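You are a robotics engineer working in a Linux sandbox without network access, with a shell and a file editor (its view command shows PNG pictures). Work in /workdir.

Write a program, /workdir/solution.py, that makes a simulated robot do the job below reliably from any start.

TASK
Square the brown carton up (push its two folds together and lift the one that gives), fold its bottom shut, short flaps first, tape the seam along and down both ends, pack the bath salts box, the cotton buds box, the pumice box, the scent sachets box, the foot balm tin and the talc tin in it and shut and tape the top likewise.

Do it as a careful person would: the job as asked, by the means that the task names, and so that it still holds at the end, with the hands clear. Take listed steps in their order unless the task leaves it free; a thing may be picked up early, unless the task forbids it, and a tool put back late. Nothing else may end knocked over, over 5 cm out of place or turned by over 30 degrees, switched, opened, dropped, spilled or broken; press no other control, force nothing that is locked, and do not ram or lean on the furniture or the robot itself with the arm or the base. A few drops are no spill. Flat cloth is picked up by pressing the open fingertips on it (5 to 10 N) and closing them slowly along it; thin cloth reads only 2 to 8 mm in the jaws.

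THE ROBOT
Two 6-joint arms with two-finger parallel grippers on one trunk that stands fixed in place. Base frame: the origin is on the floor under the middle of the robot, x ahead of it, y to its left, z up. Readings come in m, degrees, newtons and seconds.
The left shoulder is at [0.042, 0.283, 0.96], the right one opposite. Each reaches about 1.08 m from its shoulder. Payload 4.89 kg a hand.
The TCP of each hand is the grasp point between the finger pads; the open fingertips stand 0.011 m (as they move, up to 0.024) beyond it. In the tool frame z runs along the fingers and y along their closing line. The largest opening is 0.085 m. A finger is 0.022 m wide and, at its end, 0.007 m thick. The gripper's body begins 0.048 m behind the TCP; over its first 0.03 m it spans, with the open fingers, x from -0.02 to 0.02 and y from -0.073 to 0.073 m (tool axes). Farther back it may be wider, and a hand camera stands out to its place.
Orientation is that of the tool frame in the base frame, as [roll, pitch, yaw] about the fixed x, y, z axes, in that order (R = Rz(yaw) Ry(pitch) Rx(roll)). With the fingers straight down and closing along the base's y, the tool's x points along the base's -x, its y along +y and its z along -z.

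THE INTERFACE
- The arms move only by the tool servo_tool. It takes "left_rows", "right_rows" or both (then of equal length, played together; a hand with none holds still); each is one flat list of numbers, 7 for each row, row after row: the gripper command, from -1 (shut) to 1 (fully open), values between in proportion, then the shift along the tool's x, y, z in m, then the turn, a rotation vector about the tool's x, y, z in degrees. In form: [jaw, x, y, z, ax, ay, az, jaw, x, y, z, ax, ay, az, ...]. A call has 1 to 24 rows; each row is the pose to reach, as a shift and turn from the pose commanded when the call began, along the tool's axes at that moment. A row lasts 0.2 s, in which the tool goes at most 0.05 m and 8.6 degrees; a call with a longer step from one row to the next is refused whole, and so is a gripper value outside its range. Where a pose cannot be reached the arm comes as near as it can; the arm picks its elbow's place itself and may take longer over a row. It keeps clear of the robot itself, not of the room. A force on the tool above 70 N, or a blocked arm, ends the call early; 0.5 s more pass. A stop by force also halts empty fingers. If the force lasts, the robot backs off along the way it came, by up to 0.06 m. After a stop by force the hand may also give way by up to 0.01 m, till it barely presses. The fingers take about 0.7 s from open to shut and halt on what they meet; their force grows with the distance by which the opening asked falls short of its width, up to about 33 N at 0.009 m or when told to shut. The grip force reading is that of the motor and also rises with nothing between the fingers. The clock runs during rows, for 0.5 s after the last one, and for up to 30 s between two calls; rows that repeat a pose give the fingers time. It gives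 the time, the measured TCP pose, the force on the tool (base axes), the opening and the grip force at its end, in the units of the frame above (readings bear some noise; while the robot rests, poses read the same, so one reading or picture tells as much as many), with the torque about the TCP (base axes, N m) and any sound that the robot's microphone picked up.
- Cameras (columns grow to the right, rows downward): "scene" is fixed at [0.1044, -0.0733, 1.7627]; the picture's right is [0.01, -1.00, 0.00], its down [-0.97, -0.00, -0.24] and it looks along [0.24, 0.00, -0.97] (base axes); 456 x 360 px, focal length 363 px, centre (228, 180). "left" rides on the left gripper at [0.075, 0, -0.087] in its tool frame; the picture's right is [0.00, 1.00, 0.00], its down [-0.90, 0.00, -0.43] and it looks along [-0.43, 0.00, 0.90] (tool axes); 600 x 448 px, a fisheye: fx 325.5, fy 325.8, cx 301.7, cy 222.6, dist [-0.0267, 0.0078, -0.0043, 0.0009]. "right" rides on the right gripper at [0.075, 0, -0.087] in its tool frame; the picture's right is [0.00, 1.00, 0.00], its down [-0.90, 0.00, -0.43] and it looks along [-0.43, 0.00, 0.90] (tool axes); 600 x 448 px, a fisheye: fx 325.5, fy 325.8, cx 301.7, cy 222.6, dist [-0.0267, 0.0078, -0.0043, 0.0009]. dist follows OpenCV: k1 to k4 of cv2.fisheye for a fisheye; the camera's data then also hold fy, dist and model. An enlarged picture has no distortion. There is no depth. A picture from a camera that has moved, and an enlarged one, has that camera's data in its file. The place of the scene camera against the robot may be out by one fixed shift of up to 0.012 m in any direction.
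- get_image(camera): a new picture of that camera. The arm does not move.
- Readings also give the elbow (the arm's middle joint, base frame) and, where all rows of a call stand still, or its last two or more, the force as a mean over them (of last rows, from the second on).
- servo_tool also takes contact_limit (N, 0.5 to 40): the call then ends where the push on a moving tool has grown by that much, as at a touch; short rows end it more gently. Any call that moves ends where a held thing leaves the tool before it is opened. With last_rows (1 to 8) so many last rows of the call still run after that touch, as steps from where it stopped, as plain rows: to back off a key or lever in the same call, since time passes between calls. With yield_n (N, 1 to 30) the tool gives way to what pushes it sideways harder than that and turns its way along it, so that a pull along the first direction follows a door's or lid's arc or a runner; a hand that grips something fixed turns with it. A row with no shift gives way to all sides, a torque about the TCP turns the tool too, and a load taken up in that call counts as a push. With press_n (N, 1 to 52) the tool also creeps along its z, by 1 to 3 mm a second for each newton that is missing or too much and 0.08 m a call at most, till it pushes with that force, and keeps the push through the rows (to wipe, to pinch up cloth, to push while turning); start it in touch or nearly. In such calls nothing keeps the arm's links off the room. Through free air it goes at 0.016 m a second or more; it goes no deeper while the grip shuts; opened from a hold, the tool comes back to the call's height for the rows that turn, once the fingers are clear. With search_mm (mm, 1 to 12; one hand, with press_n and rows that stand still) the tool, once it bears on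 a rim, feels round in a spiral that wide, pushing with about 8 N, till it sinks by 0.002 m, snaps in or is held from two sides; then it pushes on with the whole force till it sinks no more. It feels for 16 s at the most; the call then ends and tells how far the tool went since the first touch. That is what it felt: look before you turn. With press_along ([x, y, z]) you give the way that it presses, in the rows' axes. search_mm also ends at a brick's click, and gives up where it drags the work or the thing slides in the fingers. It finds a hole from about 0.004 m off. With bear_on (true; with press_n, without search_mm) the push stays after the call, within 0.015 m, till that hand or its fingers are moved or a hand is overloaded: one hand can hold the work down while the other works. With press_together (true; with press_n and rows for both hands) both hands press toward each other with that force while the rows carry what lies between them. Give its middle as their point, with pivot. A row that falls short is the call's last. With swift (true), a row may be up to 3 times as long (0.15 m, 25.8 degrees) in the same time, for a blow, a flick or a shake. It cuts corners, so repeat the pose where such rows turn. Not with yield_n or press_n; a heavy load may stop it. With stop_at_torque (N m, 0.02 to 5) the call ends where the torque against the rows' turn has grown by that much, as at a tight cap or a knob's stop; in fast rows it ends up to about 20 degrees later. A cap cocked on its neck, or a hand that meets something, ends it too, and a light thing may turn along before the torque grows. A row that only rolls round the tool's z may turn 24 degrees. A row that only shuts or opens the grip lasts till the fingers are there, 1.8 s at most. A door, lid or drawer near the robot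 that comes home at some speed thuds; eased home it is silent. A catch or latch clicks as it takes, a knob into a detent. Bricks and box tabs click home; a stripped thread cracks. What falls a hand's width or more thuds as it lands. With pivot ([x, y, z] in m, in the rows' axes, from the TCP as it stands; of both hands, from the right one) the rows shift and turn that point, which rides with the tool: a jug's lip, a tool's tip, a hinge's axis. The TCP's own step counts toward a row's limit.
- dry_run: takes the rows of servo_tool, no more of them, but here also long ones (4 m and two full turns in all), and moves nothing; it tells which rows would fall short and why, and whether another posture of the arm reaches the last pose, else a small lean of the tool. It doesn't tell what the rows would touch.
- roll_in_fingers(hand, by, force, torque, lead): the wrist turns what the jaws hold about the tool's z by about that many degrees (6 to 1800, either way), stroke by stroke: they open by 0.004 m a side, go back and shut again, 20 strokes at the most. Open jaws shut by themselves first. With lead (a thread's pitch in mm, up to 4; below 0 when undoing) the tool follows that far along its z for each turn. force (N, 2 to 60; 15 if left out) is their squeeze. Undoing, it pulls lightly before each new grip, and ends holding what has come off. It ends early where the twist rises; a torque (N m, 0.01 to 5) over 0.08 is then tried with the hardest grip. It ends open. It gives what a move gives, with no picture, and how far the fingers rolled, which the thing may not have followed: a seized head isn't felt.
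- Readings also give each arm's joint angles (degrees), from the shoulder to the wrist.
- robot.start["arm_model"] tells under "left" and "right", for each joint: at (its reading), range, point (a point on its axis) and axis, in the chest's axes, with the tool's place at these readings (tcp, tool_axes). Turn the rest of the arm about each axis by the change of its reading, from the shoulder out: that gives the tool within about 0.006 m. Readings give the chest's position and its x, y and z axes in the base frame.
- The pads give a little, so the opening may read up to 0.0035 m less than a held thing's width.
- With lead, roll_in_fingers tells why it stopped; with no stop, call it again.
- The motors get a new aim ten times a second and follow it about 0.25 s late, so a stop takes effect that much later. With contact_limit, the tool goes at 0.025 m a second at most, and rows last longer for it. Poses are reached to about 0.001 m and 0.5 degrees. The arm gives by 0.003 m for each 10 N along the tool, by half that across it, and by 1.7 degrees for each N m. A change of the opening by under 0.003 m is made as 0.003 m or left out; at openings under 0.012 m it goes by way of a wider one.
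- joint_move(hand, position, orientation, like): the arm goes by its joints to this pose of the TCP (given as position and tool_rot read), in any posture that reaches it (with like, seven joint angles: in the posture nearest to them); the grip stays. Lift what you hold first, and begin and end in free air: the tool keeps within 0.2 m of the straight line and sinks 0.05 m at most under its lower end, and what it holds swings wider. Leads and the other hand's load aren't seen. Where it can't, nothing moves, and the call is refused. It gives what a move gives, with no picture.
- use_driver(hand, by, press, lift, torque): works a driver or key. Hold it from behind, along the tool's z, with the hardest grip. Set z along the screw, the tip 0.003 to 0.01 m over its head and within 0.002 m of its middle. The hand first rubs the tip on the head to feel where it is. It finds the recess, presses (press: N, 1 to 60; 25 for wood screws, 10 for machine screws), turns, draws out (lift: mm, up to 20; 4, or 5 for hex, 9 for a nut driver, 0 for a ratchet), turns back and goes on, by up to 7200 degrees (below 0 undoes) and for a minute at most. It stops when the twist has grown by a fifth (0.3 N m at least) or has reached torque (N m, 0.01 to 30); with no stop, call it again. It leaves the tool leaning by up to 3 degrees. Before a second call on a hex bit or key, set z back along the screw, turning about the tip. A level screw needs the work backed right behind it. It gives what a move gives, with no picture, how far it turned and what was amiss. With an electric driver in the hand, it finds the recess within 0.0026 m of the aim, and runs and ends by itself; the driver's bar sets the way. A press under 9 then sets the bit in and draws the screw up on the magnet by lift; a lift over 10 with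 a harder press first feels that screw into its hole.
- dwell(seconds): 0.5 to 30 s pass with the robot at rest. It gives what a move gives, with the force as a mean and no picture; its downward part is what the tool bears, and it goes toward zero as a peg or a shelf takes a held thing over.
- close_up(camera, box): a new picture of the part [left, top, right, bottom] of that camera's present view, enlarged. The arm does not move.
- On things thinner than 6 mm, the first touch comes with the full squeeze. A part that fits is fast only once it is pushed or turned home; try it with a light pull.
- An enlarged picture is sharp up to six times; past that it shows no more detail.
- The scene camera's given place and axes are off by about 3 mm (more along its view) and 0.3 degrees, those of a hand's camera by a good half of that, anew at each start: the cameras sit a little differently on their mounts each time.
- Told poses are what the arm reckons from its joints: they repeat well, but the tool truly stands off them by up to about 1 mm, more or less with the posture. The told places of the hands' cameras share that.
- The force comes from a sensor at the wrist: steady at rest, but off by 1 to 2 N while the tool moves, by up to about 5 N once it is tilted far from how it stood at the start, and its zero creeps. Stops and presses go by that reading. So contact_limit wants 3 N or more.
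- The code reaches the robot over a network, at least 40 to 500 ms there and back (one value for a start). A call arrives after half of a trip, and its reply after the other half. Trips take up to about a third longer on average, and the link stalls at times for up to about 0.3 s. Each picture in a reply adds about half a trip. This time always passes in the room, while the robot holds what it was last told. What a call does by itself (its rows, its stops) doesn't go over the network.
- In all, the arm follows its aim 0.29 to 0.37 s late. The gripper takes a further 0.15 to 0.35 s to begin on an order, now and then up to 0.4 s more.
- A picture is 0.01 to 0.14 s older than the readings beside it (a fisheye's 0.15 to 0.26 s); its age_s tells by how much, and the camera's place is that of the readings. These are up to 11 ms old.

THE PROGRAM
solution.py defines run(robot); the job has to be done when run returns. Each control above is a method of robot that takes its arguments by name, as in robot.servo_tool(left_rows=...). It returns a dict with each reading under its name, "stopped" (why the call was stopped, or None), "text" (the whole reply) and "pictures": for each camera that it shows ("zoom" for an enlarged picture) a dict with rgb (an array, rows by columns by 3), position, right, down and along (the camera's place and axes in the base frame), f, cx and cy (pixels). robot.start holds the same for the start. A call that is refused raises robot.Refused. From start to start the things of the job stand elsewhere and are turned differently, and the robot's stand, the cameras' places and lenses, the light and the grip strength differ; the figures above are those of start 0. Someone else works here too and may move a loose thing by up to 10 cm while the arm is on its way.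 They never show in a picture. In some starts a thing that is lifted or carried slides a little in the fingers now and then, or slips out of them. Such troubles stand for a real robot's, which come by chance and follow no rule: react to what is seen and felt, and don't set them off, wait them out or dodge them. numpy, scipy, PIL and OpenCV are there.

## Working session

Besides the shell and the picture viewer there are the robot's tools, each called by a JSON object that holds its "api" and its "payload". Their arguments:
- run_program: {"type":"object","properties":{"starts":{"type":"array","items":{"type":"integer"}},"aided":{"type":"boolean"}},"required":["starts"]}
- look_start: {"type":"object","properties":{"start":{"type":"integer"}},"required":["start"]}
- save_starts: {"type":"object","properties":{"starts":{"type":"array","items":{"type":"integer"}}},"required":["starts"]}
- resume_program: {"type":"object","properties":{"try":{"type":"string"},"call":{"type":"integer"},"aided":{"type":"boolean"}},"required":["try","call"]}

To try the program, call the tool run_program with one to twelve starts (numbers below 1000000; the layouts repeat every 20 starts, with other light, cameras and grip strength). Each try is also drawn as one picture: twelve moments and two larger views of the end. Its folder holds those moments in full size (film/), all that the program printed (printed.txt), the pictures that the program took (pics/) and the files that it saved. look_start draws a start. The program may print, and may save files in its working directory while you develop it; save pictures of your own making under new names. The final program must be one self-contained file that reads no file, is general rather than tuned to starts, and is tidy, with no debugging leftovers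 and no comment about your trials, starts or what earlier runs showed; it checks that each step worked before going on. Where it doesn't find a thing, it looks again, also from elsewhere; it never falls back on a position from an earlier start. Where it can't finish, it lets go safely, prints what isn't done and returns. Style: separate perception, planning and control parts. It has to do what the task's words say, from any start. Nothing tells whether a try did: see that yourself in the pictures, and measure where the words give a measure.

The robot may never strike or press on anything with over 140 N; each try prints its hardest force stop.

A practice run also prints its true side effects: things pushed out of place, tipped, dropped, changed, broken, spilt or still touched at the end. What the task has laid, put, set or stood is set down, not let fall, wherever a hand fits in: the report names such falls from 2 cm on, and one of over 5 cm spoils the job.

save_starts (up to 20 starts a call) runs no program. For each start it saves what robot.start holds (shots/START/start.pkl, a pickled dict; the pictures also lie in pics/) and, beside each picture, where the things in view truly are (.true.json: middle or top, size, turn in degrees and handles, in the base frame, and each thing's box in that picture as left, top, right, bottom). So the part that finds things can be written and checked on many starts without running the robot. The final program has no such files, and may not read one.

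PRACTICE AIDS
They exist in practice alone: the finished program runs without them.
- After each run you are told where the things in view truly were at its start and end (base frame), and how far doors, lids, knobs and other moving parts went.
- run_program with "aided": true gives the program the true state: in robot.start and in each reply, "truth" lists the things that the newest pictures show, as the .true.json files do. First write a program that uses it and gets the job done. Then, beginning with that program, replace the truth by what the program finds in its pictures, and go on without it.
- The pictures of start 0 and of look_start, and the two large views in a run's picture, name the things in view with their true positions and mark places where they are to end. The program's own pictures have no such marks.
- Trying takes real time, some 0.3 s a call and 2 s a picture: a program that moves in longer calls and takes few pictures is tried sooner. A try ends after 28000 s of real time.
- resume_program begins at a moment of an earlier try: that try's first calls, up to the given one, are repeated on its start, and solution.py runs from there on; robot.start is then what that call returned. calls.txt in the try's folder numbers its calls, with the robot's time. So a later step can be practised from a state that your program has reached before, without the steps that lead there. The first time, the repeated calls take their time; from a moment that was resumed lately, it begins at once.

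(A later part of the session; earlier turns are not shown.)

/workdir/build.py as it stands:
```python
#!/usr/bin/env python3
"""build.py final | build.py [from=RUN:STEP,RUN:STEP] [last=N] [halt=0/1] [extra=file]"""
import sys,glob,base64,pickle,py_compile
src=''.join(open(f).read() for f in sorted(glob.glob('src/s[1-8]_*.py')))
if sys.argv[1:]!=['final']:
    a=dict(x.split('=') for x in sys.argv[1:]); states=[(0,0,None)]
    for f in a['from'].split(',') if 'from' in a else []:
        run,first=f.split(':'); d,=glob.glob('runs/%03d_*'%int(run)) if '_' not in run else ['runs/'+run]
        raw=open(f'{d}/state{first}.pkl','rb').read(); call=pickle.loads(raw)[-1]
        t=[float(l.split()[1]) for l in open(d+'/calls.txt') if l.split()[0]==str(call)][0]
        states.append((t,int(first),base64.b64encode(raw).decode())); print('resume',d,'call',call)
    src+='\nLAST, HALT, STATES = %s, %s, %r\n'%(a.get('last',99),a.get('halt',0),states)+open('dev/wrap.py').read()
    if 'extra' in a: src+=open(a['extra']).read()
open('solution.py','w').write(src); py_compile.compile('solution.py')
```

{"api": "resume_program", "payload": {"try": "061_start102", "call": 99, "aided": true}}

```text
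start 102: the program ran to its end; ended at 414 s after 104 calls; force stops 0; side effects: tape gun is still touched; picture: runs/067_start102/film.png
truly, at the start (base frame, m): bath salts box middle [0.484, -0.267, 0.766], turned -39.0 degrees; brown carton inside top [0.679, 0.183, 0.826], turned -135.0 degrees; cotton buds box middle [0.564, -0.158, 0.764], turned -135.0 degrees; pumice box middle [0.414, -0.166, 0.762], turned -135.0 degrees; scent sachets box middle [0.49, -0.09, 0.763], turned -135.0 degrees; foot balm tin middle [0.328, -0.047, 0.763], turned 80.0 degrees; talc tin middle [0.381, 0.025, 0.767], turned 13.0 degrees; carton leaflet middle [0.769, -0.246, 0.873], turned -142.0 degrees; brown carton right top flap middle [0.64, -0.039, 0.752], turned to -0.0 degrees (shut 90.0, open 0.0); brown carton left bottom flap middle [0.675, 0.237, 0.756], turned to 0.0 degrees (shut 90.0, open 0.0); brown carton back top flap middle [0.667, -0.017, 0.759], turned to 0.0 degrees (shut 90.0, open 0.0); brown carton front bottom flap middle [0.648, 0.215, 0.75], turned to 0.0 degrees (shut 90.0, open 0.0); brown carton right wall middle [0.58, 0.021, 0.752], turned to 2.0 degrees (shut 90.0, open 0.0); brown carton back wall middle [0.605, 0.046, 0.759], turned to 178.0 degrees (shut 90.0, open 0.0); brown carton left wall middle [0.736, 0.177, 0.756], turned to 2.0 degrees (shut 90.0, open 0.0); brown carton back bottom flap middle [0.542, 0.109, 0.759], turned to 0.0 degrees (shut 90.0, open 0.0)
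truly, at the end (base frame, m): brown carton middle [0.55, 0.155, 0.874], turned -123.0 degrees; bath salts box middle [0.484, -0.267, 0.766], turned -39.0 degrees; brown carton inside top [0.615, 0.113, 0.919], turned -123.0 degrees; cotton buds box middle [0.564, -0.158, 0.764], turned -135.0 degrees; pumice box middle [0.414, -0.166, 0.762], turned -135.0 degrees; scent sachets box middle [0.49, -0.09, 0.763], turned -135.0 degrees; foot balm tin middle [0.328, -0.047, 0.763], turned 80.0 degrees; talc tin middle [0.381, 0.025, 0.767], turned 13.0 degrees; red tape gun middle [0.75, 0.316, 1.096], turned -122.0 degrees; brown carton back bottom flap middle [0.644, 0.087, 0.925], turned to 90.3 degrees (shut 90.0, open 0.0); brown carton right bottom flap middle [0.574, 0.048, 0.921], turned to 90.0 degrees (shut 90.0, open 0.0); brown carton back wall middle [0.676, 0.067, 0.874], turned to 92.5 degrees (shut 90.0, open 0.0); brown carton front bottom flap middle [0.582, 0.134, 0.925], turned to 90.2 degrees (shut 90.0, open 0.0); brown carton right wall middle [0.553, 0.016, 0.874], turned to 87.5 degrees (shut 90.0, open 0.0); brown carton left bottom flap middle [0.651, 0.174, 0.921], turned to 90.0 degrees (shut 90.0, open 0.0); brown carton left wall middle [0.673, 0.205, 0.874], turned to 87.5 degrees (shut 90.0, open 0.0)
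truly, parts that move: brown carton right top flap turns from 90 (shut) to 0 (open) degrees: -0 at the start, -0 to -0 on the way, -0 at the end; brown carton left bottom flap turns from 90 (shut) to 0 (open) degrees: 0 at the start, 0 to 90 on the way, 90 at the end; brown carton back top flap turns from 90 (shut) to 0 (open) degrees: 0 at the start, 0 to 2.1 on the way, 1.4 at the end; brown carton front bottom flap turns from 90 (shut) to 0 (open) degrees: 0 at the start, 0 to 90.3 on the way, 90.2 at the end; brown carton right wall turns from 90 (shut) to 0 (open) degrees: 2 at the start, 2 to 87.8 on the way, 87.5 at the end; brown carton back wall turns from 90 (shut) to 0 (open) degrees: 178 at the start, 92.2 to 178 on the way, 92.5 at the end; brown carton left wall turns from 90 (shut) to 0 (open) degrees: 2 at the start, 2 to 87.5 on the way, 87.5 at the end; brown carton back bottom flap turns from 90 (shut) to 0 (open) degrees: 0 at the start, 0 to 90.3 on the way, 90.3 at the end
```

```bash
cd /workdir; grep -v "MSG" runs/067_start102/log.txt | grep "place\|ROLLER\|gauge\|Error\|Setback" | cut -c1-200; grep MSG runs/067_start102/log.txt | cut -c1-150 | head -30
```

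```text
2 278 gauge du 2.9 dw 1.7 true du 11.8 dw -2.5
10 289     place [-125.  -59.] offset [-6.  0.  0.] roller [-130.4   -1.6  -57.4] dF None  gun c[-257.4   -1.4    6. ] h[-306.8    0.6   87. ] walls [113.4  -1.2] [ -1.5 -77.5]
13 291     place [-125.  -59.] offset [-9.  0.  0.] roller [-133.1   -1.6  -57.8] dF None  gun c[-259.6   -1.7    6. ] h[-309.     0.3   87. ] walls [113.4  -1.2] [ -1.5 -77.5]
13 291   ROLLER land offset [-3.  0.  0.]
16 294     place [-125.  -59.] offset [-3.  0.  0.] roller [-128.2   -2.9  -56.4] dF [ 9.  -0.2 -0.7]  gun c[-253.3   -2.3   10. ] h[-299.6    0.6   93. ] walls [114.2  -0.6] [-109.6   -1.7] [ -1.  -7
19 296     place [-125.  -59.] offset [-6.  0.  0.] roller [-128.1   -2.2  -55.2] dF [ 4.2  0.2 -0.1]  gun c[-253.8   -1.4   10. ] h[-301.     0.9   92. ] walls [-109.6   -1.7] [ -0.2 -77.8]
22 298     place [-125.  -59.] offset [-4.7  0.   0. ] roller [-127.7   -2.4  -55.7] dF [ 6.6  0.  -0.3]  gun c[-253.3   -2.3   10. ] h[-301.     0.9   93. ] walls [-109.6   -1.7] [ -0.2 -77.8]
25 301     place [-125.  -51.] offset [-4.7  0.   0. ] roller [-127.3   -1.6  -47.9] dF [4.9 0.  1. ]  gun c[-253.    -0.9   17. ] h[-300.1    1.4  100. ] walls [-108.8   -1.1] [ -0.2 -77.8]
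28 304     place [-125.  -28.] offset [-4.7  0.   0. ] roller [-127.2   -1.6  -24.9] dF [5.4 0.1 0.5]  gun c[-252.4   -1.7   41. ] h[-300.1    1.4  123. ] walls [-108.2   -1.9] [  0.4 -78.7]
31 307     place [-125.   -5.] offset [-4.7  0.   0. ] roller [-127.    -1.2   -1.3] dF [ 5.  -0.1  0.5]  gun c[-253.    -0.9   64. ] h[-300.1    1.4  146. ] walls [-108.2   -1.9] [  0.4 -78.7]
31 307   ROLLER press offset [-4.7  0.   0. ]
34 312     place [-99.  22.] offset [-4.7  0.   0. ] roller [-103.3   -0.6   23.7] dF [ 1.1  0.9 -0.5]  gun c[-209.7   -0.9  118. ] h[-236.1    0.8  209. ] walls [-109.    -2.5] [  0.4 -78.7]
37 315     place [-99.  15.] offset [-4.7  0.   6. ] roller [-102.5   -1.    23.3] dF [ 0.8  0.8 -2.5]  gun c[-208.3   -1.2  117. ] h[-236.1    0.8  208. ] walls [-109.    -2.5] [  0.4 -78.7]
40 317     place [-99.  15.] offset [-4.7  0.   9. ] roller [-103.8   -1.    25.1] dF [1.5 1.  0.1]  gun c[-209.2   -1.8  119. ] h[-236.1    0.8  210. ] walls [-109.    -2.5] [  0.4 -78.7]
43 319     place [-99.  15.] offset [-4.7  0.  12. ] roller [-103.7   -1.    27.9] dF [-0.9 -0.4 -0.1]  gun c[-209.2   -1.8  122. ] h[-236.1    0.8  213. ] walls [-109.    -2.5] [  0.4 -78.7]
43 319   ROLLER land offset [-4.7  0.   6. ]
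46 322     place [-99.  15.] offset [-4.7  0.   6. ] roller [-107.5   -1.8   21.7] dF [ 1.8 -0.5 -9.3]  gun c[-214.1   -1.5  114. ] h[-243.3    0.8  204. ] walls [-109.    -2.5] [  0.4 -78.7]
49 324     place [-99.  15.] offset [-4.7  0.   8.6] roller [-107.4   -1.4   21.7] dF [ 0.1  0.6 -6.1]  gun c[-213.3   -0.9  114. ] h[-243.3    0.8  205. ] walls [-109.    -2.5] [  0.4 -78.7]
50 327     place [-77.  15.] offset [-4.7  0.   8.6] roller [-84.6  -0.4  21.7] dF [ 1.3  0.  -5.9] 
51 330     place [-55.  15.] offset [-4.7  0.   8.6] roller [-62.4  -0.4  21.6] dF [ 0.2 -0.3 -6.1] 
51 330   ROLLER press offset [-4.7  0.   8.6]
56 343     place [-55.  15.] offset [-4.7  0.   8.6] roller [-62.5  -1.2  21.5] dF [-0.5 -0.1 -4.2] 
57 345     place [-55.  15.] offset [-4.7  0.   6.5] roller [-61.8  -1.1  21.4] dF [ 0.7 -0.4 -8.2] 
58 348     place [-30.5  15. ] offset [-4.7  0.   6.5] roller [-37.6  -1.1  21.4] dF [ 0.7  0.4 -7.1] 
59 350     place [-6. 15.] offset [-4.7  0.   6.5] roller [-12.3  -0.9  21.7] dF [ 1.2  0.1 -7. ] 
60 353     place [18.5 15. ] offset [-4.7  0.   6.5] roller [11.3 -0.9 21.7] dF [ 1.1 -0.1 -8.5] 
61 355     place [18.5 15. ] offset [-4.7  0.   8. ] roller [11.5 -0.9 21.7] dF [-0.1  0.  -5.4] 
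62 357     place [43. 15.] offset [-4.7  0.   8. ] roller [36.2 -1.2 21.9] dF [ 0.9  0.1 -7. ] 
63 360     place [67.5 15. ] offset [-4.7  0.   8. ] roller [59.9 -0.6 22.1] dF [ 1.4 -1.1 -6.9] 
66 363     place [92. 15.] offset [-4.7  0.   8. ] roller [84.8 -1.1 22.3] dF [ 1.9  0.3 -7.9]  gun c[ -0.6  -1.3 134. ] h[-12.5   0.4 228. ] walls [-107.9   -4.2] [  1.  -79.5]
66 363   ROLLER press offset [-4.7  0.   8. ]
66 363   ROLLER refit offset [-2.1  0.   4. ]
69 366     place [107.  15.] offset [-2.1  0.   4. ] roller [102.5  -0.7  18.5] dF [ 1.3 -0.9 -9.1]  gun c[ 17.4  -1.3 135. ] h[  7.7   0.7 230. ] walls [-107.9   -4.2] [  1.  -79.5]
72 368     place [107.  15.] offset [-2.1  0.   5.6] roller [101.3  -1.6  18.5] dF [ 0.2 -0.7 -3.4]  gun c[ 17.4  -1.3 136. ] h[  8.3  -0.2 231. ] walls [-107.9   -4.2] [  1.  -79.5]
75 370     place [107.  15.] offset [-2.1  0.   3.7] roller [101.9  -1.6  18.6] dF [ 0.5 -0.  -7.3]  gun c[ 17.4  -1.3 135. ] h[  7.7   0.7 230. ] walls [-107.9   -4.2] [  1.  -79.5]
75 370   ROLLER press offset [-2.1  0.   3.7]
79 386     place [131. -14.] offset [-2.1  0.   0. ] roller [133.6  -1.9 -15.8] dF [-5.7 -0.2 -1.4]  gun c[239.3  -2.8  82. ] h[332.   -1.2 103. ] walls [-109.3   -3.9] [  1.  -79.5]
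82 388     place [125. -14.] offset [3.9 0.  0. ] roller [133.1  -1.6 -15.7] dF [-4.9 -0.2 -0.7]  gun c[239.3  -2.8  82. ] h[331.1  -1.8 103. ] walls [-109.3   -3.9] [  1.  -79.5]
85 390     place [125. -14.] offset [6.9 0.  0. ] roller [132.9  -2.  -13.1] dF [-1.2 -1.2 -0.5]  gun c[240.7  -3.   83. ] h[333.9  -2.4 103. ] walls [-109.3   -3.9] [  1.  -79.5]
88 393     place [125. -14.] offset [9.9 0.  0. ] roller [135.3  -1.8 -13. ] dF [ 1.1  0.4 -0.4]  gun c[242.9  -2.8  83. ] h[336.1  -2.1 102. ] walls [-108.8   -4.7] [  1.  -79.5]
91 395     place [125. -14.] offset [12.9  0.   0. ] roller [139.1  -1.4 -13.4] dF [0.  0.4 0.2]  gun c[246.5  -2.8  82. ] h[339.2  -1.3 102. ] walls [-108.8   -4.7] [  1.  -79.5]
91 395   ROLLER land offset [6.9 0.  0. ]
94 398     place [125. -14.] offset [6.9 0.  0. ] roller [132.7  -1.2 -12.3] dF [-5.2 -0.2  1.1]  gun c[238.8  -1.9  85. ] h[331.1  -1.8 106. ] walls [-109.3   -3.9] [  1.  -79.5]
97 400     place [125. -35.] offset [6.9 0.  0. ] roller [132.4  -1.9 -32.2] dF [-5.   0.6 -0.2]  gun c[238.8  -1.9  65. ] h[332.   -1.2  85. ] walls [-110.1   -4.4] [  0.1 -80. ]
100 403     place [125. -56.] offset [6.9 0.  0. ] roller [132.   -2.4 -53.1] dF [-5.6  1.1 -0.5]  gun c[238.5  -3.3  44. ] h[331.1  -1.8  64. ] walls [-110.1   -4.4] [  0.1 -80. ]
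100 403   ROLLER press offset [6.9 0.  0. ]
103 410     place [205.  30.] offset [6.9 0.  0. ] roller [211.3  -2.4  32.7] dF [-0.1  0.1  0.5]  gun c[248.7  -2.5 172. ] h[315.3  -1.5 240. ] walls [-109.6   -5.3] [  1.  -79.5]
101 410   MSG heard: snap
```

View /workdir/runs/067_start102/film.png

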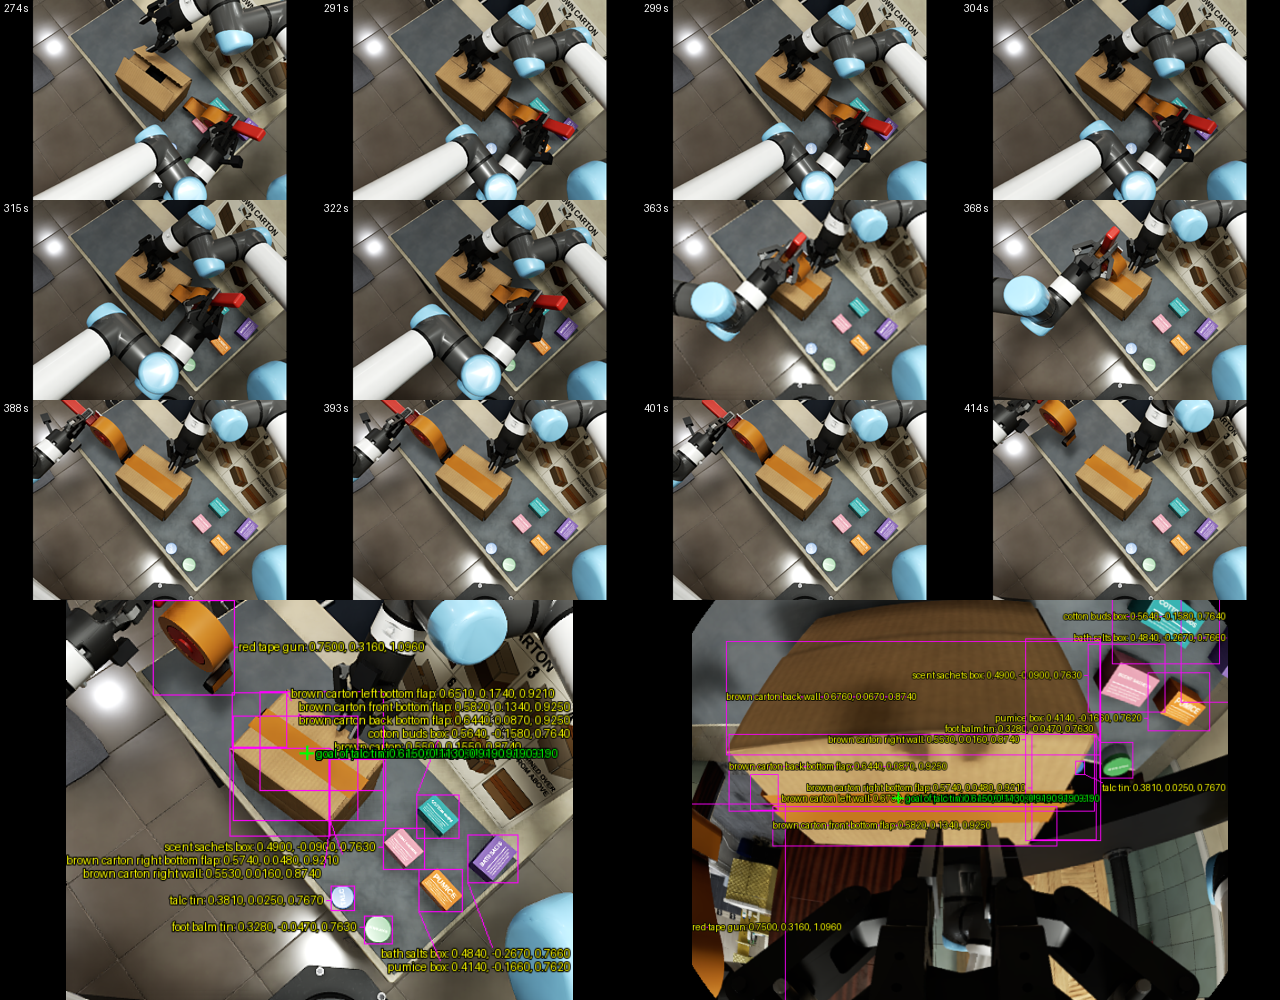

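```bash
cd /workdir; cat tmp/mont.py; cat tmp/tl.py; python3 tmp/tl.py 061_start96 135 175; ls runs/061_start96/pics | wc -l
```

```text
import sys,glob,cv2,numpy as np
d,a,b=sys.argv[1],int(sys.argv[2]),int(sys.argv[3]); w=int(sys.argv[4]) if len(sys.argv)>4 else 250
fs=[f for f in sorted(glob.glob('runs/%s/pics/*.png'%d)) if a<=int(f.split('/')[-1].split('_')[0])<=b]
t=[]
for f in fs:
    im=cv2.resize(cv2.imread(f),(w,w*3//4),interpolation=cv2.INTER_AREA); cv2.putText(im,f.split('/')[-1][:-4],(2,12),0,0.45,(0,255,255),1); t.append(im)
n=2000//w
while len(t)%n: t.append(0*t[0])
cv2.imwrite('tmp/m2.png',np.vstack([np.hstack(t[i:i+n]) for i in range(0,len(t),n)])); print(len(fs))
import sys
L=[l.split() for l in open('runs/%s/calls.txt'%sys.argv[1]) if l[0].isdigit()]
prev=0;out=[]
for l in L:
    n,t,k=int(l[0]),float(l[1]),l[3]
    if int(sys.argv[2])<=n<=int(sys.argv[3]): out.append('%d*'%n if k=='get_image' else '%d:%.1f'%(n,t-prev))
    prev=t
print(' '.join(out))
135* 136:8.8 137:5.5 138:1.8 139:1.8 140:2.4 141:2.3 142:1.7 143:5.8 144:2.7 145* 146:2.6 147:2.8 148:1.7 149:2.5 150* 151* 152:5.3 153* 154* 155:5.3 156:1.5 157* 158* 159:4.8 160* 161:3.3 162* 163:6.1 164* 165* 166:4.0 167* 168* 169:7.9 170* 171:5.2 172:2.7 173* 174:6.7 175*
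180
```

```bash
cd /workdir; cat runs/061_start96/printed.txt; cat runs/061_start98/printed.txt; ls runs/061_start96/pics | sed -n '100,220p' | grep png | tr '\n' ' '
```

```text
Stopped: the gun has moved. Not done: tape the bottom; put the tape gun back; turn the carton upright; pack the goods; fold the top's short flaps; fold the top's long flaps; tape the top.
Not packed: bath salts box, cotton buds box, pumice box, scent sachets box, foot balm tin, talc tin.
Stopped: the arms have no room. Not done: tape the top; put the tape gun back.
Not packed: nothing.
199_right.png 201_left.png 202_right.png 205_left.png 208_left.png 210_left.png 211_right.png 213_left.png 214_right.png 217_left.png 219_left.png 221_left.png 223_left.png 224_right.png 226_left.png 227_right.png 230_left.png 231_right.png 234_left.png 236_left.png 238_left.png 239_right.png 241_left.png 242_right.png 245_left.png 248_left.png 251_left.png 252_right.png 254_left.png 255_right.png 258_left.png 260_left.png 262_left.png 263_right.png 265_left.png 266_right.png 268_left.png 269_right.png 271_left.png 274_left.png 278_left.png 
```

```bash
cd /workdir; python3 tmp/mont.py 061_start96 170 215 330
```

```text
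19
```

View /workdir/tmp/m2.png

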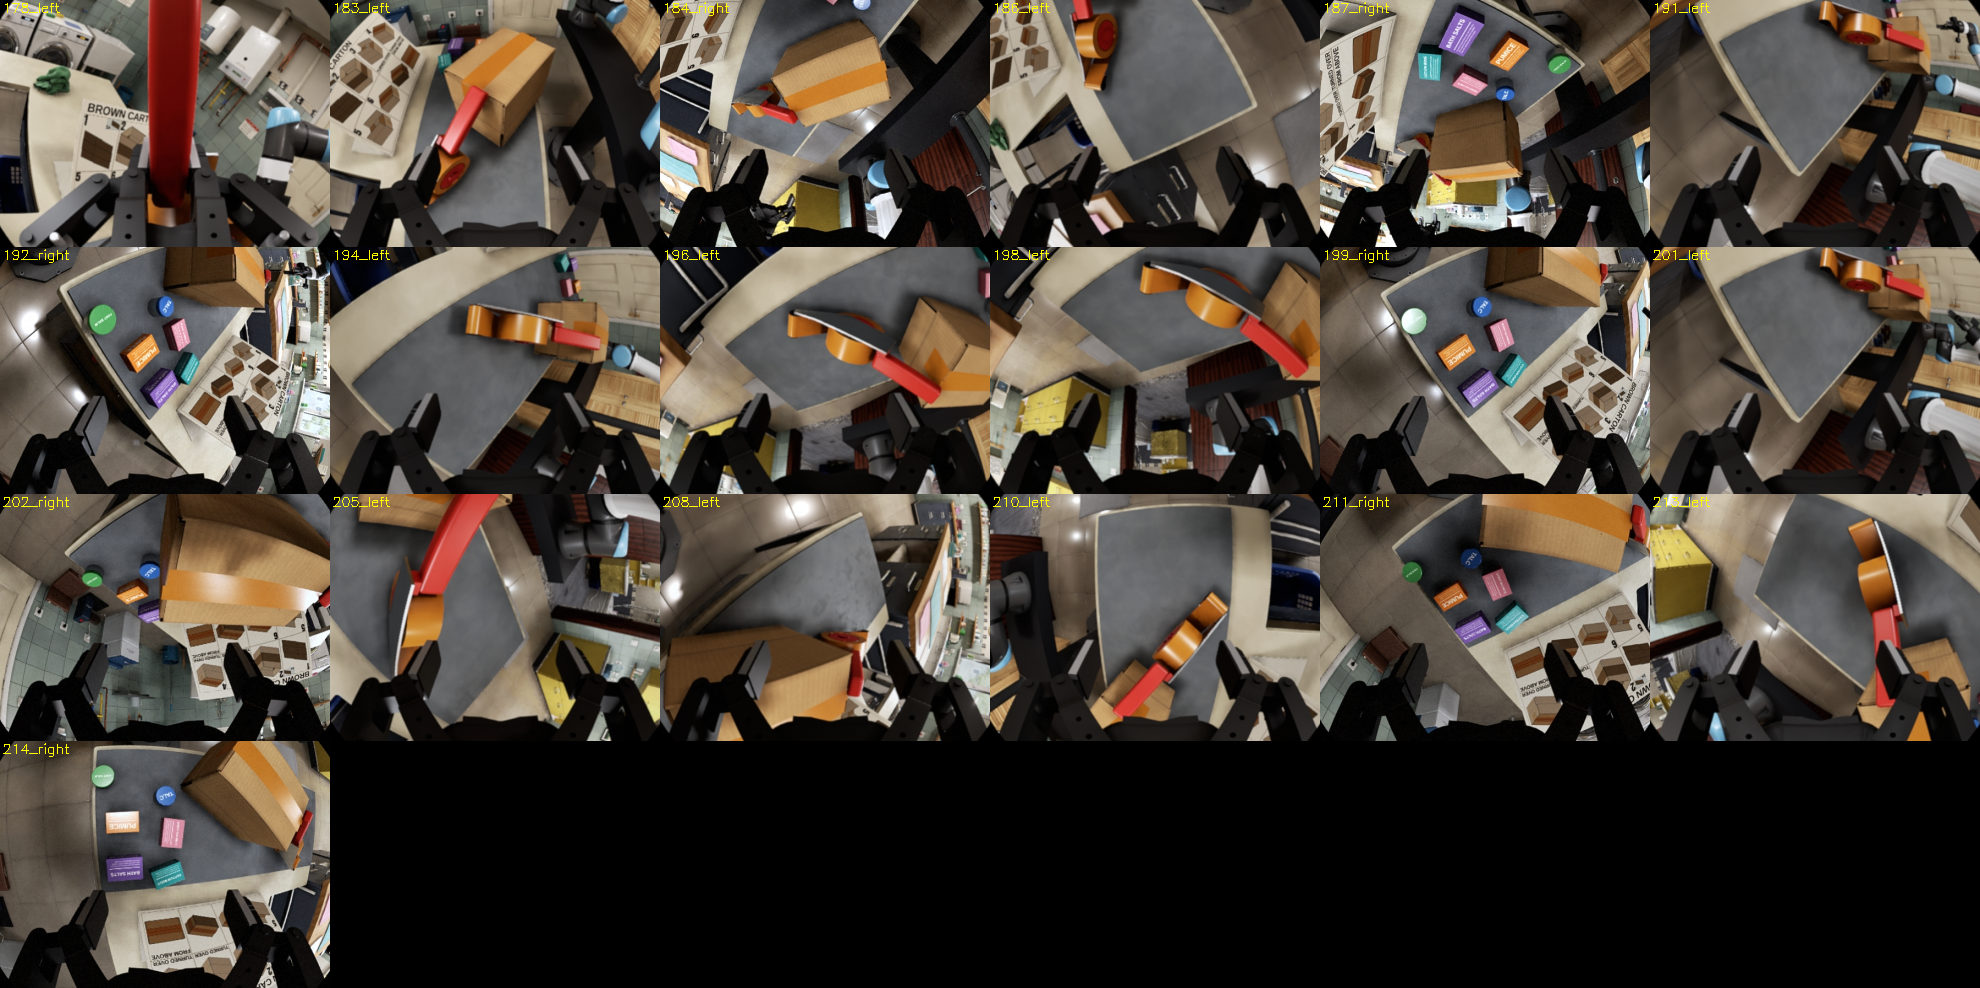

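```bash
cd /workdir; ./build.py from=062_start96:6 last=6 halt=1; python3 tmp/tl.py 061_start98 440 520; grep -n "" runs/061_start98/calls.txt | sed -n '1,3p;470,480p' | cut -c1-150
```

```text
resume runs/062_start96 call 156
440:3.5 441* 442* 443* 444:7.2 445:2.5 446:2.5 447:2.3 448* 449* 450:5.4 451:1.9 452* 453* 454* 455:7.6 456:2.5 457:3.9 458:5.4 459:4.3 460:2.7 461:2.7 462:3.3 463:2.5 464:3.0 465* 466* 467:5.4 468* 469:4.3 470* 471:5.0 472* 473:1.8 474:2.3 475:2.5 476* 477:4.4 478:1.9 479:4.8 480:2.7 481:3.6 482* 483* 484:4.6 485* 486* 487:4.2 488* 489* 490:4.5 491* 492:5.1 493:4.5 494* 495:12.0 496:2.1 497:3.5 498* 499* 500* 501:3.3 502:1.5 503:1.9 504:1.7 505:2.1 506:1.4 507:4.0 508* 509* 510:6.7 511:4.9 512:2.7 513:4.1 514:2.5 515:9.8 516:1.6 517:1.9 518:2.3 519:2.2 520*
1:1 1.4 s servo_tool
2:2 5.5 s servo_tool
3:3 5.8 s get_image
470:470 1198.8 s get_image
471:471 1203.8 s servo_tool
472:472 1204.1 s get_image
473:473 1205.9 s servo_tool
474:474 1208.2 s servo_tool
475:475 1210.7 s servo_tool
476:476 1210.9 s get_image
477:477 1215.3 s servo_tool
478:478 1217.2 s servo_tool
479:479 1222.0 s servo_tool
480:480 1224.7 s servo_tool
```

{"api": "resume_program", "payload": {"try": "061_start96", "call": 149, "aided": true}}

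```text
start 96: the program ran to its end; ended at 592 s after 68 calls; force stops 0; side effects: none; picture: runs/068_start96/film.png
truly, at the start (base frame, m): brown carton middle [0.545, 0.26, 0.75], turned -90.0 degrees; bath salts box middle [0.66, -0.175, 0.766], turned -90.0 degrees; brown carton inside top [0.5, 0.26, 0.826], turned -90.0 degrees; cotton buds box middle [0.685, -0.077, 0.764], turned -73.0 degrees; pumice box middle [0.56, -0.175, 0.762], turned -90.0 degrees; scent sachets box middle [0.588, -0.065, 0.763], turned -7.0 degrees; foot balm tin middle [0.459, -0.216, 0.763], turned -90.0 degrees; talc tin middle [0.506, -0.083, 0.767], turned -66.0 degrees; brown carton right wall middle [0.545, 0.075, 0.752], turned to 2.0 degrees (shut 90.0, open 0.0); red tape gun middle [0.557, 0.522, 0.777], turned -2.0 degrees; brown carton right top flap middle [0.63, 0.075, 0.752], turned to -0.0 degrees (shut 90.0, open 0.0); brown carton right bottom flap middle [0.46, 0.075, 0.752], turned to -0.0 degrees (shut 90.0, open 0.0); brown carton back wall middle [0.545, 0.11, 0.759], turned to 178.0 degrees (shut 90.0, open 0.0); brown carton back top flap middle [0.634, 0.11, 0.759], turned to 0.0 degrees (shut 90.0, open 0.0); brown carton back bottom flap middle [0.456, 0.11, 0.759], turned to 0.0 degrees (shut 90.0, open 0.0); brown carton left top flap middle [0.63, 0.295, 0.756], turned to 0.0 degrees (shut 90.0, open 0.0)
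truly, at the end (base frame, m): brown carton middle [0.507, 0.115, 0.874], turned -89.0 degrees; bath salts box middle [0.66, -0.175, 0.766], turned -90.0 degrees; brown carton inside top [0.583, 0.116, 0.919], turned -89.0 degrees; cotton buds box middle [0.685, -0.077, 0.764], turned -73.0 degrees; pumice box middle [0.56, -0.175, 0.762], turned -90.0 degrees; scent sachets box middle [0.588, -0.065, 0.763], turned -7.0 degrees; foot balm tin middle [0.459, -0.216, 0.763], turned -90.0 degrees; talc tin middle [0.506, -0.083, 0.767], turned -66.0 degrees; brown carton right bottom flap middle [0.585, 0.041, 0.921], turned to 89.9 degrees (shut 90.0, open 0.0); brown carton left bottom flap middle [0.582, 0.188, 0.921], turned to 89.9 degrees (shut 90.0, open 0.0); brown carton back bottom flap middle [0.622, 0.113, 0.925], turned to 90.2 degrees (shut 90.0, open 0.0); brown carton right wall middle [0.585, 0.003, 0.874], turned to 88.5 degrees (shut 90.0, open 0.0); brown carton left wall middle [0.582, 0.226, 0.874], turned to 88.5 degrees (shut 90.0, open 0.0); brown carton front bottom flap middle [0.545, 0.116, 0.925], turned to 90.2 degrees (shut 90.0, open 0.0); brown carton back wall middle [0.66, 0.113, 0.874], turned to 91.5 degrees (shut 90.0, open 0.0); brown carton right top flap middle [0.584, 0.003, 0.79], turned to 0.0 degrees (shut 90.0, open 0.0)
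truly, parts that move: brown carton right wall turns from 90 (shut) to 0 (open) degrees: 2 at the start, 2 to 127.2 on the way, 88.5 at the end; brown carton right top flap turns from 90 (shut) to 0 (open) degrees: -0 at the start, -0 to -0 on the way, 0 at the end; brown carton right bottom flap turns from 90 (shut) to 0 (open) degrees: -0 at the start, -0 to 139.1 on the way, 89.9 at the end; brown carton back wall turns from 90 (shut) to 0 (open) degrees: 178 at the start, 52.8 to 178 on the way, 91.5 at the end; brown carton back top flap turns from 90 (shut) to 0 (open) degrees: 0 at the start, 0 to 1.5 on the way, 1 at the end; brown carton back bottom flap turns from 90 (shut) to 0 (open) degrees: 0 at the start, 0 to 90.3 on the way, 90.2 at the end; brown carton left top flap turns from 90 (shut) to 0 (open) degrees: 0 at the start, 0 to 0 on the way, -0 at the end; brown carton left wall turns from 90 (shut) to 0 (open) degrees: 2 at the start, 2 to 127.2 on the way, 88.5 at the end
```

```bash
cd /workdir; grep -v MSG runs/068_start96/log.txt | cut -c1-220 | head -70; ls runs/068_start96/*.pkl | tr '\n' ' '
```

```text
159 423 find_carton sup 0.87 merit 3.43 [480.7  95.8] yaw -125.8 skew 0.0 roll -180 [0 0] [90 90] moved [-51.6 -18.3] |  c[483.5  96.  874. ] dir 143.2 kBf=90 kw=92 fBf=90 lBf=90 ltf=-0 lw=88 rBf=90 (0.1s)
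159 423 search sup 0.36 merit 0.11 up 1.00 tape gun [576.8 291.4] 90.9 err [-21.2   1.4] 39.9 (1.2s)
159 423 === STEP 6
164 437 near sup 0.00 tape gun [552.3 522.9] -2.0 err [-45.7 232.9] -53.0
164 437 search sup 0.78 merit 0.36 up 0.00 tape gun [606.6 378. ] 83.6 err [ 8.6 88. ] 32.6 (1.8s)
164 437 plan_carry 33 [464.1  74.3] -90 roll -180 [[0, 38, 1, 1], [0, 38, 1, 1]] (1.3s)
168 456 ight/make_gun_room/make_way/carry/come_beside l z882 e0.8 F[ 1.9 -1.7  0.2] T[ 1.4  2.  -1.8] o55.3 g0 r z882 e0.4 F[-1.5  1.3 -0.2] T[-1.2 -1.5 -1.5] o55.3 g0
171 456 find_carton sup 0.75 merit 2.63 [482.9  91. ] yaw -125.9 skew 0.0 roll -180 [0 0] [90 90] moved [ 2.3 -4.8] |  c[483.5  94.  874. ] dir 54.3 fBf=90 lBf=90 ltf=-0 lw=88 rBf=90 rtf=0 rw=88 (0.1s)
171 456 find_carton sup 0.74 merit 2.59 [483.2  91.4] yaw -126.2 skew 0.0 roll -180 [0 0] [90 90] moved [ 2.5 -4.5] |  c[483.5  94.  874. ] dir 54.3 fBf=90 lBf=90 ltf=-0 lw=88 rBf=90 rtf=0 rw=88 (0.5s)
172 461 set_right/make_gun_room/make_way/carry l z883 e2.4 F[ 5.3  7.5 -0.4] T[ 1.2  1.8 -4.3] o56.0 g2 r z882 e2.9 F[-5.3 -7.1 -0.7] T[-1.4 -3.1 -6.1] o56.0 g3
173 462 set_right/make_gun_room/make_way/carry l z883 e3.6 F[ 6.6 11.7 -1.1] T[ 0.2  1.3 -4.1] o56.0 g1 r z882 e3.6 F[ -7.9 -10.5  -0.4] T[-1.4 -3.1 -7.4] o56.0 g3
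174 465 set_right/make_gun_room/make_way/carry l z889 e3.2 F[ 0.4 13.5  1.6] T[ 1.2 -0.4 -2.3] o56.0 g6 r z889 e3.8 F[  0.4 -11.6  -2.6] T[-1.3 -0.4 -3.3] o56.0 g3
175 467 set_right/make_gun_room/make_way/carry l z885 e3.7 F[-2.  11.6  6.6] T[ 1.8 -1.7 -3.1] o56.5 g6 r z883 e3.9 F[  1.3 -13.6  -2.1] T[-0.8 -0.6 -3.5] o56.0 g2
177 470 set_right/make_gun_room/make_way/carry l z883 e0.6 F[ 1.  -0.5 -0.2] T[-0.2  0.9 -0.8] o54.5 g0 r z883 e0.6 F[-0.9  0.9 -1.4] T[ 0.7 -0.4 -0.7] o55.3 g0
178 472 set_right/make_gun_room/make_way/carry l z932 e0.6 F[ 1.3 -0.7  0.3] T[ 0.4  1.2 -1.2] o54.5 g0 r z933 e0.9 F[-0.7  1.1 -1.7] T[ 0.7 -0.5 -0.5] o55.3 g0
181 474 find_carton sup 0.83 merit 3.56 [469.2  73.9] yaw -89.8 skew 0.0 roll -180 [0 0] [90 90] moved [ 5.1 -0.4] |  c[469.  74. 874.] dir 90.5 c[468.5  74.  874. ] dir 179.3 kBf=90 kw=92 fBf=90 lBf=90 lw=88 rBf=90 rw=8
181 474 find_carton sup 0.17 merit -0.96 [483.5  97. ] yaw -112.7 skew 0.0 roll -180 [0 0] [90 90] moved [2.9 1.2] |  c[469.  74. 874.] dir 90.5 c[468.5  74.  874. ] dir 179.3 kBf=90 kw=92 fBf=90 lBf=90 lw=88 rBf=90 rw=8
181 474 search sup 0.79 merit 0.34 up 1.00 tape gun [436.8 381.6] 51.5 err [-54.2  78.6] -16.5 (0.6s)
186 488 search sup 0.49 merit 0.38 up 0.00 tape gun [464.4 271.3] 40.0 err [-26.6 -31.7] -28.0 (2.0s)
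189 504 set_right/tip_over l z784 e0.4 F[-0.1  0.8  0.5] T[-1.2 -0.2  0.1] o59.2 g0
190 507 set_right/tip_over l z784 e0.2 F[0.1 0.9 0.2] T[-1.3  0.1  0.2] o0.0 g28
191 513 set_right/tip_over l z794 e0.7 F[ 1.  -1.2 -1.3] T[ 0.8  2.5 -0.4] o0.0 g29
192 515 set_right/tip_over l z794 e0.6 F[ 1.1 -1.5 -1.3] T[ 1.1  2.5 -0.7] o46.5 g0
193 518 set_right/tip_over l z840 e0.8 F[ 0.9 -1.3 -1. ] T[ 0.8  2.1 -0.4] o46.5 g0
197 524 near sup 0.00 tape gun [606.6 378. ] 83.6 err [190.6  96. ] 18.6
197 524 search sup 0.44 merit 0.37 up 0.00 tape gun [529.9 370. ] 44.2 err [113.9  88. ] -20.8 (1.7s)
204 538 near sup 0.00 tape gun [606.6 378. ] 83.6 err [190.6  96. ] 18.6
204 538 search sup 0.55 merit 0.42 up 0.00 tape gun [414.8 281.2] 66.5 err [-1.2 -0.8] 1.5 (2.5s)
209 552 near sup 0.00 tape gun [606.6 378. ] 83.6 err [190.6  96. ] 18.6
209 552 search sup 0.69 merit 0.69 up 0.00 tape gun [410.7 270. ] 66.5 err [ -5.3 -12. ] 1.5 (1.8s)
209 552 plan_carry 37 [584.  114.6] -90 roll -180 [[-45, 28, 1, 1], [0, 38, 1, 1]] (8.1s)
212 573 ight/make_gun_room/make_way/carry/come_beside l z883 e0.9 F[ 2.4 -1.5 -0.7] T[ 0.   2.8 -2.4] o55.3 g0 r z883 e0.4 F[-0.4  0.3 -1.4] T[1.3 0.1 0.2] o55.3 g0
215 573 find_carton sup 0.65 merit 1.97 [467.3  69.7] yaw -89.3 skew 0.0 roll -180 [0 0] [90 90] moved [-1.9 -4.2] |  c[468.5  73.  874. ] dir 90.8 lBf=90 ltf=-0 lw=88 rBf=90 rtf=0 rw=88 (0.1s)
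215 573 find_carton sup 0.68 merit 2.17 [466.8  69.5] yaw -88.9 skew 0.0 roll -180 [0 0] [90 90] moved [-2.4 -4.4] |  c[468.5  73.  874. ] dir 90.8 lBf=90 ltf=-0 lw=88 rBf=90 rtf=0 rw=88 (0.5s)
216 578 set_right/make_gun_room/make_way/carry l z882 e1.4 F[ 1.4  8.9 -0.7] T[-1.   3.3 -3.3] o55.5 g1 r z882 e3.1 F[ 1.2 -9.3 -2.4] T[ 1.5  0.6 -1.9] o55.5 g2
217 580 set_right/make_gun_room/make_way/carry l z882 e2.5 F[ 0.8 11.7 -0.6] T[-0.8  2.8 -3.7] o55.5 g1 r z883 e3.8 F[  1.5 -12.   -1.9] T[ 1.3  0.7 -2.2] o55.5 g2
218 583 set_right/make_gun_room/make_way/carry l z889 e2.9 F[ 1.1  9.1 -0.6] T[ 0.9  2.2 -4.6] o55.5 g1 r z889 e4.0 F[  0.5 -10.4  -2.6] T[ 0.1 -0.2 -2.1] o55.5 g2
219 585 set_right/make_gun_room/make_way/carry l z883 e2.8 F[ 1.2  9.8 -0.4] T[ 0.2  2.7 -4.8] o55.5 g1 r z883 e3.6 F[  0.9 -10.7  -2.6] T[ 0.2 -0.1 -2.5] o55.5 g2
220 587 set_right/make_gun_room/make_way/carry l z883 e0.7 F[ 2.6 -2.2 -0.5] T[ 0.7  2.9 -3.2] o55.3 g0 r z883 e0.6 F[-0.8  1.  -1.7] T[ 1.  -0.7 -0.6] o55.3 g0
221 588 set_right/make_gun_room/make_way/carry l z932 e0.5 F[ 2.  -2.3 -0.3] T[ 1.   2.1 -2.8] o55.3 g0 r z933 e0.4 F[-0.6  0.5 -2.3] T[ 2.  -0.5 -0.4] o55.3 g0
224 591 find_carton sup 0.73 merit 2.62 [583.7 114.4] yaw -89.0 skew 0.0 roll -180 [0 0] [90 90] moved [-0.3 -0.2] |  c[583.5 114.5 874. ] dir 90.8 c[583.5 114.  874. ] dir 179.3 kBf=90 kw=92 fBf=90 lBf=90 lw=88 rBf=90 r
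224 591 find_carton sup 0.15 merit -0.88 [422.5  83.7] yaw -88.1 skew 0.0 roll -180 [0 0] [90 90] moved [-46.7   9.8] |  c[583.5 114.5 874. ] dir 90.8 c[583.5 114.  874. ] dir 179.3 kBf=90 kw=92 fBf=90 lBf=90 lw=88 rBf=9
224 591 SETBACK <run_path>.Setback: the arms have no room ['<lambda>', 'set_right', 'tip_over', 'pick_option']
224 591 halted
runs/068_start96/state6.pkl runs/068_start96/v0158.pkl runs/068_start96/v0159.pkl runs/068_start96/v0162.pkl runs/068_start96/v0164.pkl runs/068_start96/v0169.pkl runs/068_start96/v0170.pkl runs/068_start96/v0171.pkl runs/068_start96/v0180.pkl runs/068_start96/v0181.pkl runs/068_start96/v0183.pkl runs/068_start96/v0186.pkl runs/068_start96/v0195.pkl runs/068_start96/v0197.pkl runs/068_start96/v0199.pkl runs/068_start96/v0200.pkl runs/068_start96/v0203.pkl runs/068_start96/v0204.pkl runs/068_start96/v0207.pkl runs/068_start96/v0209.pkl runs/068_start96/v0213.pkl runs/068_start96/v0214.pkl runs/068_start96/v0215.pkl runs/068_start96/v0223.pkl runs/068_start96/v0224.pkl 
```

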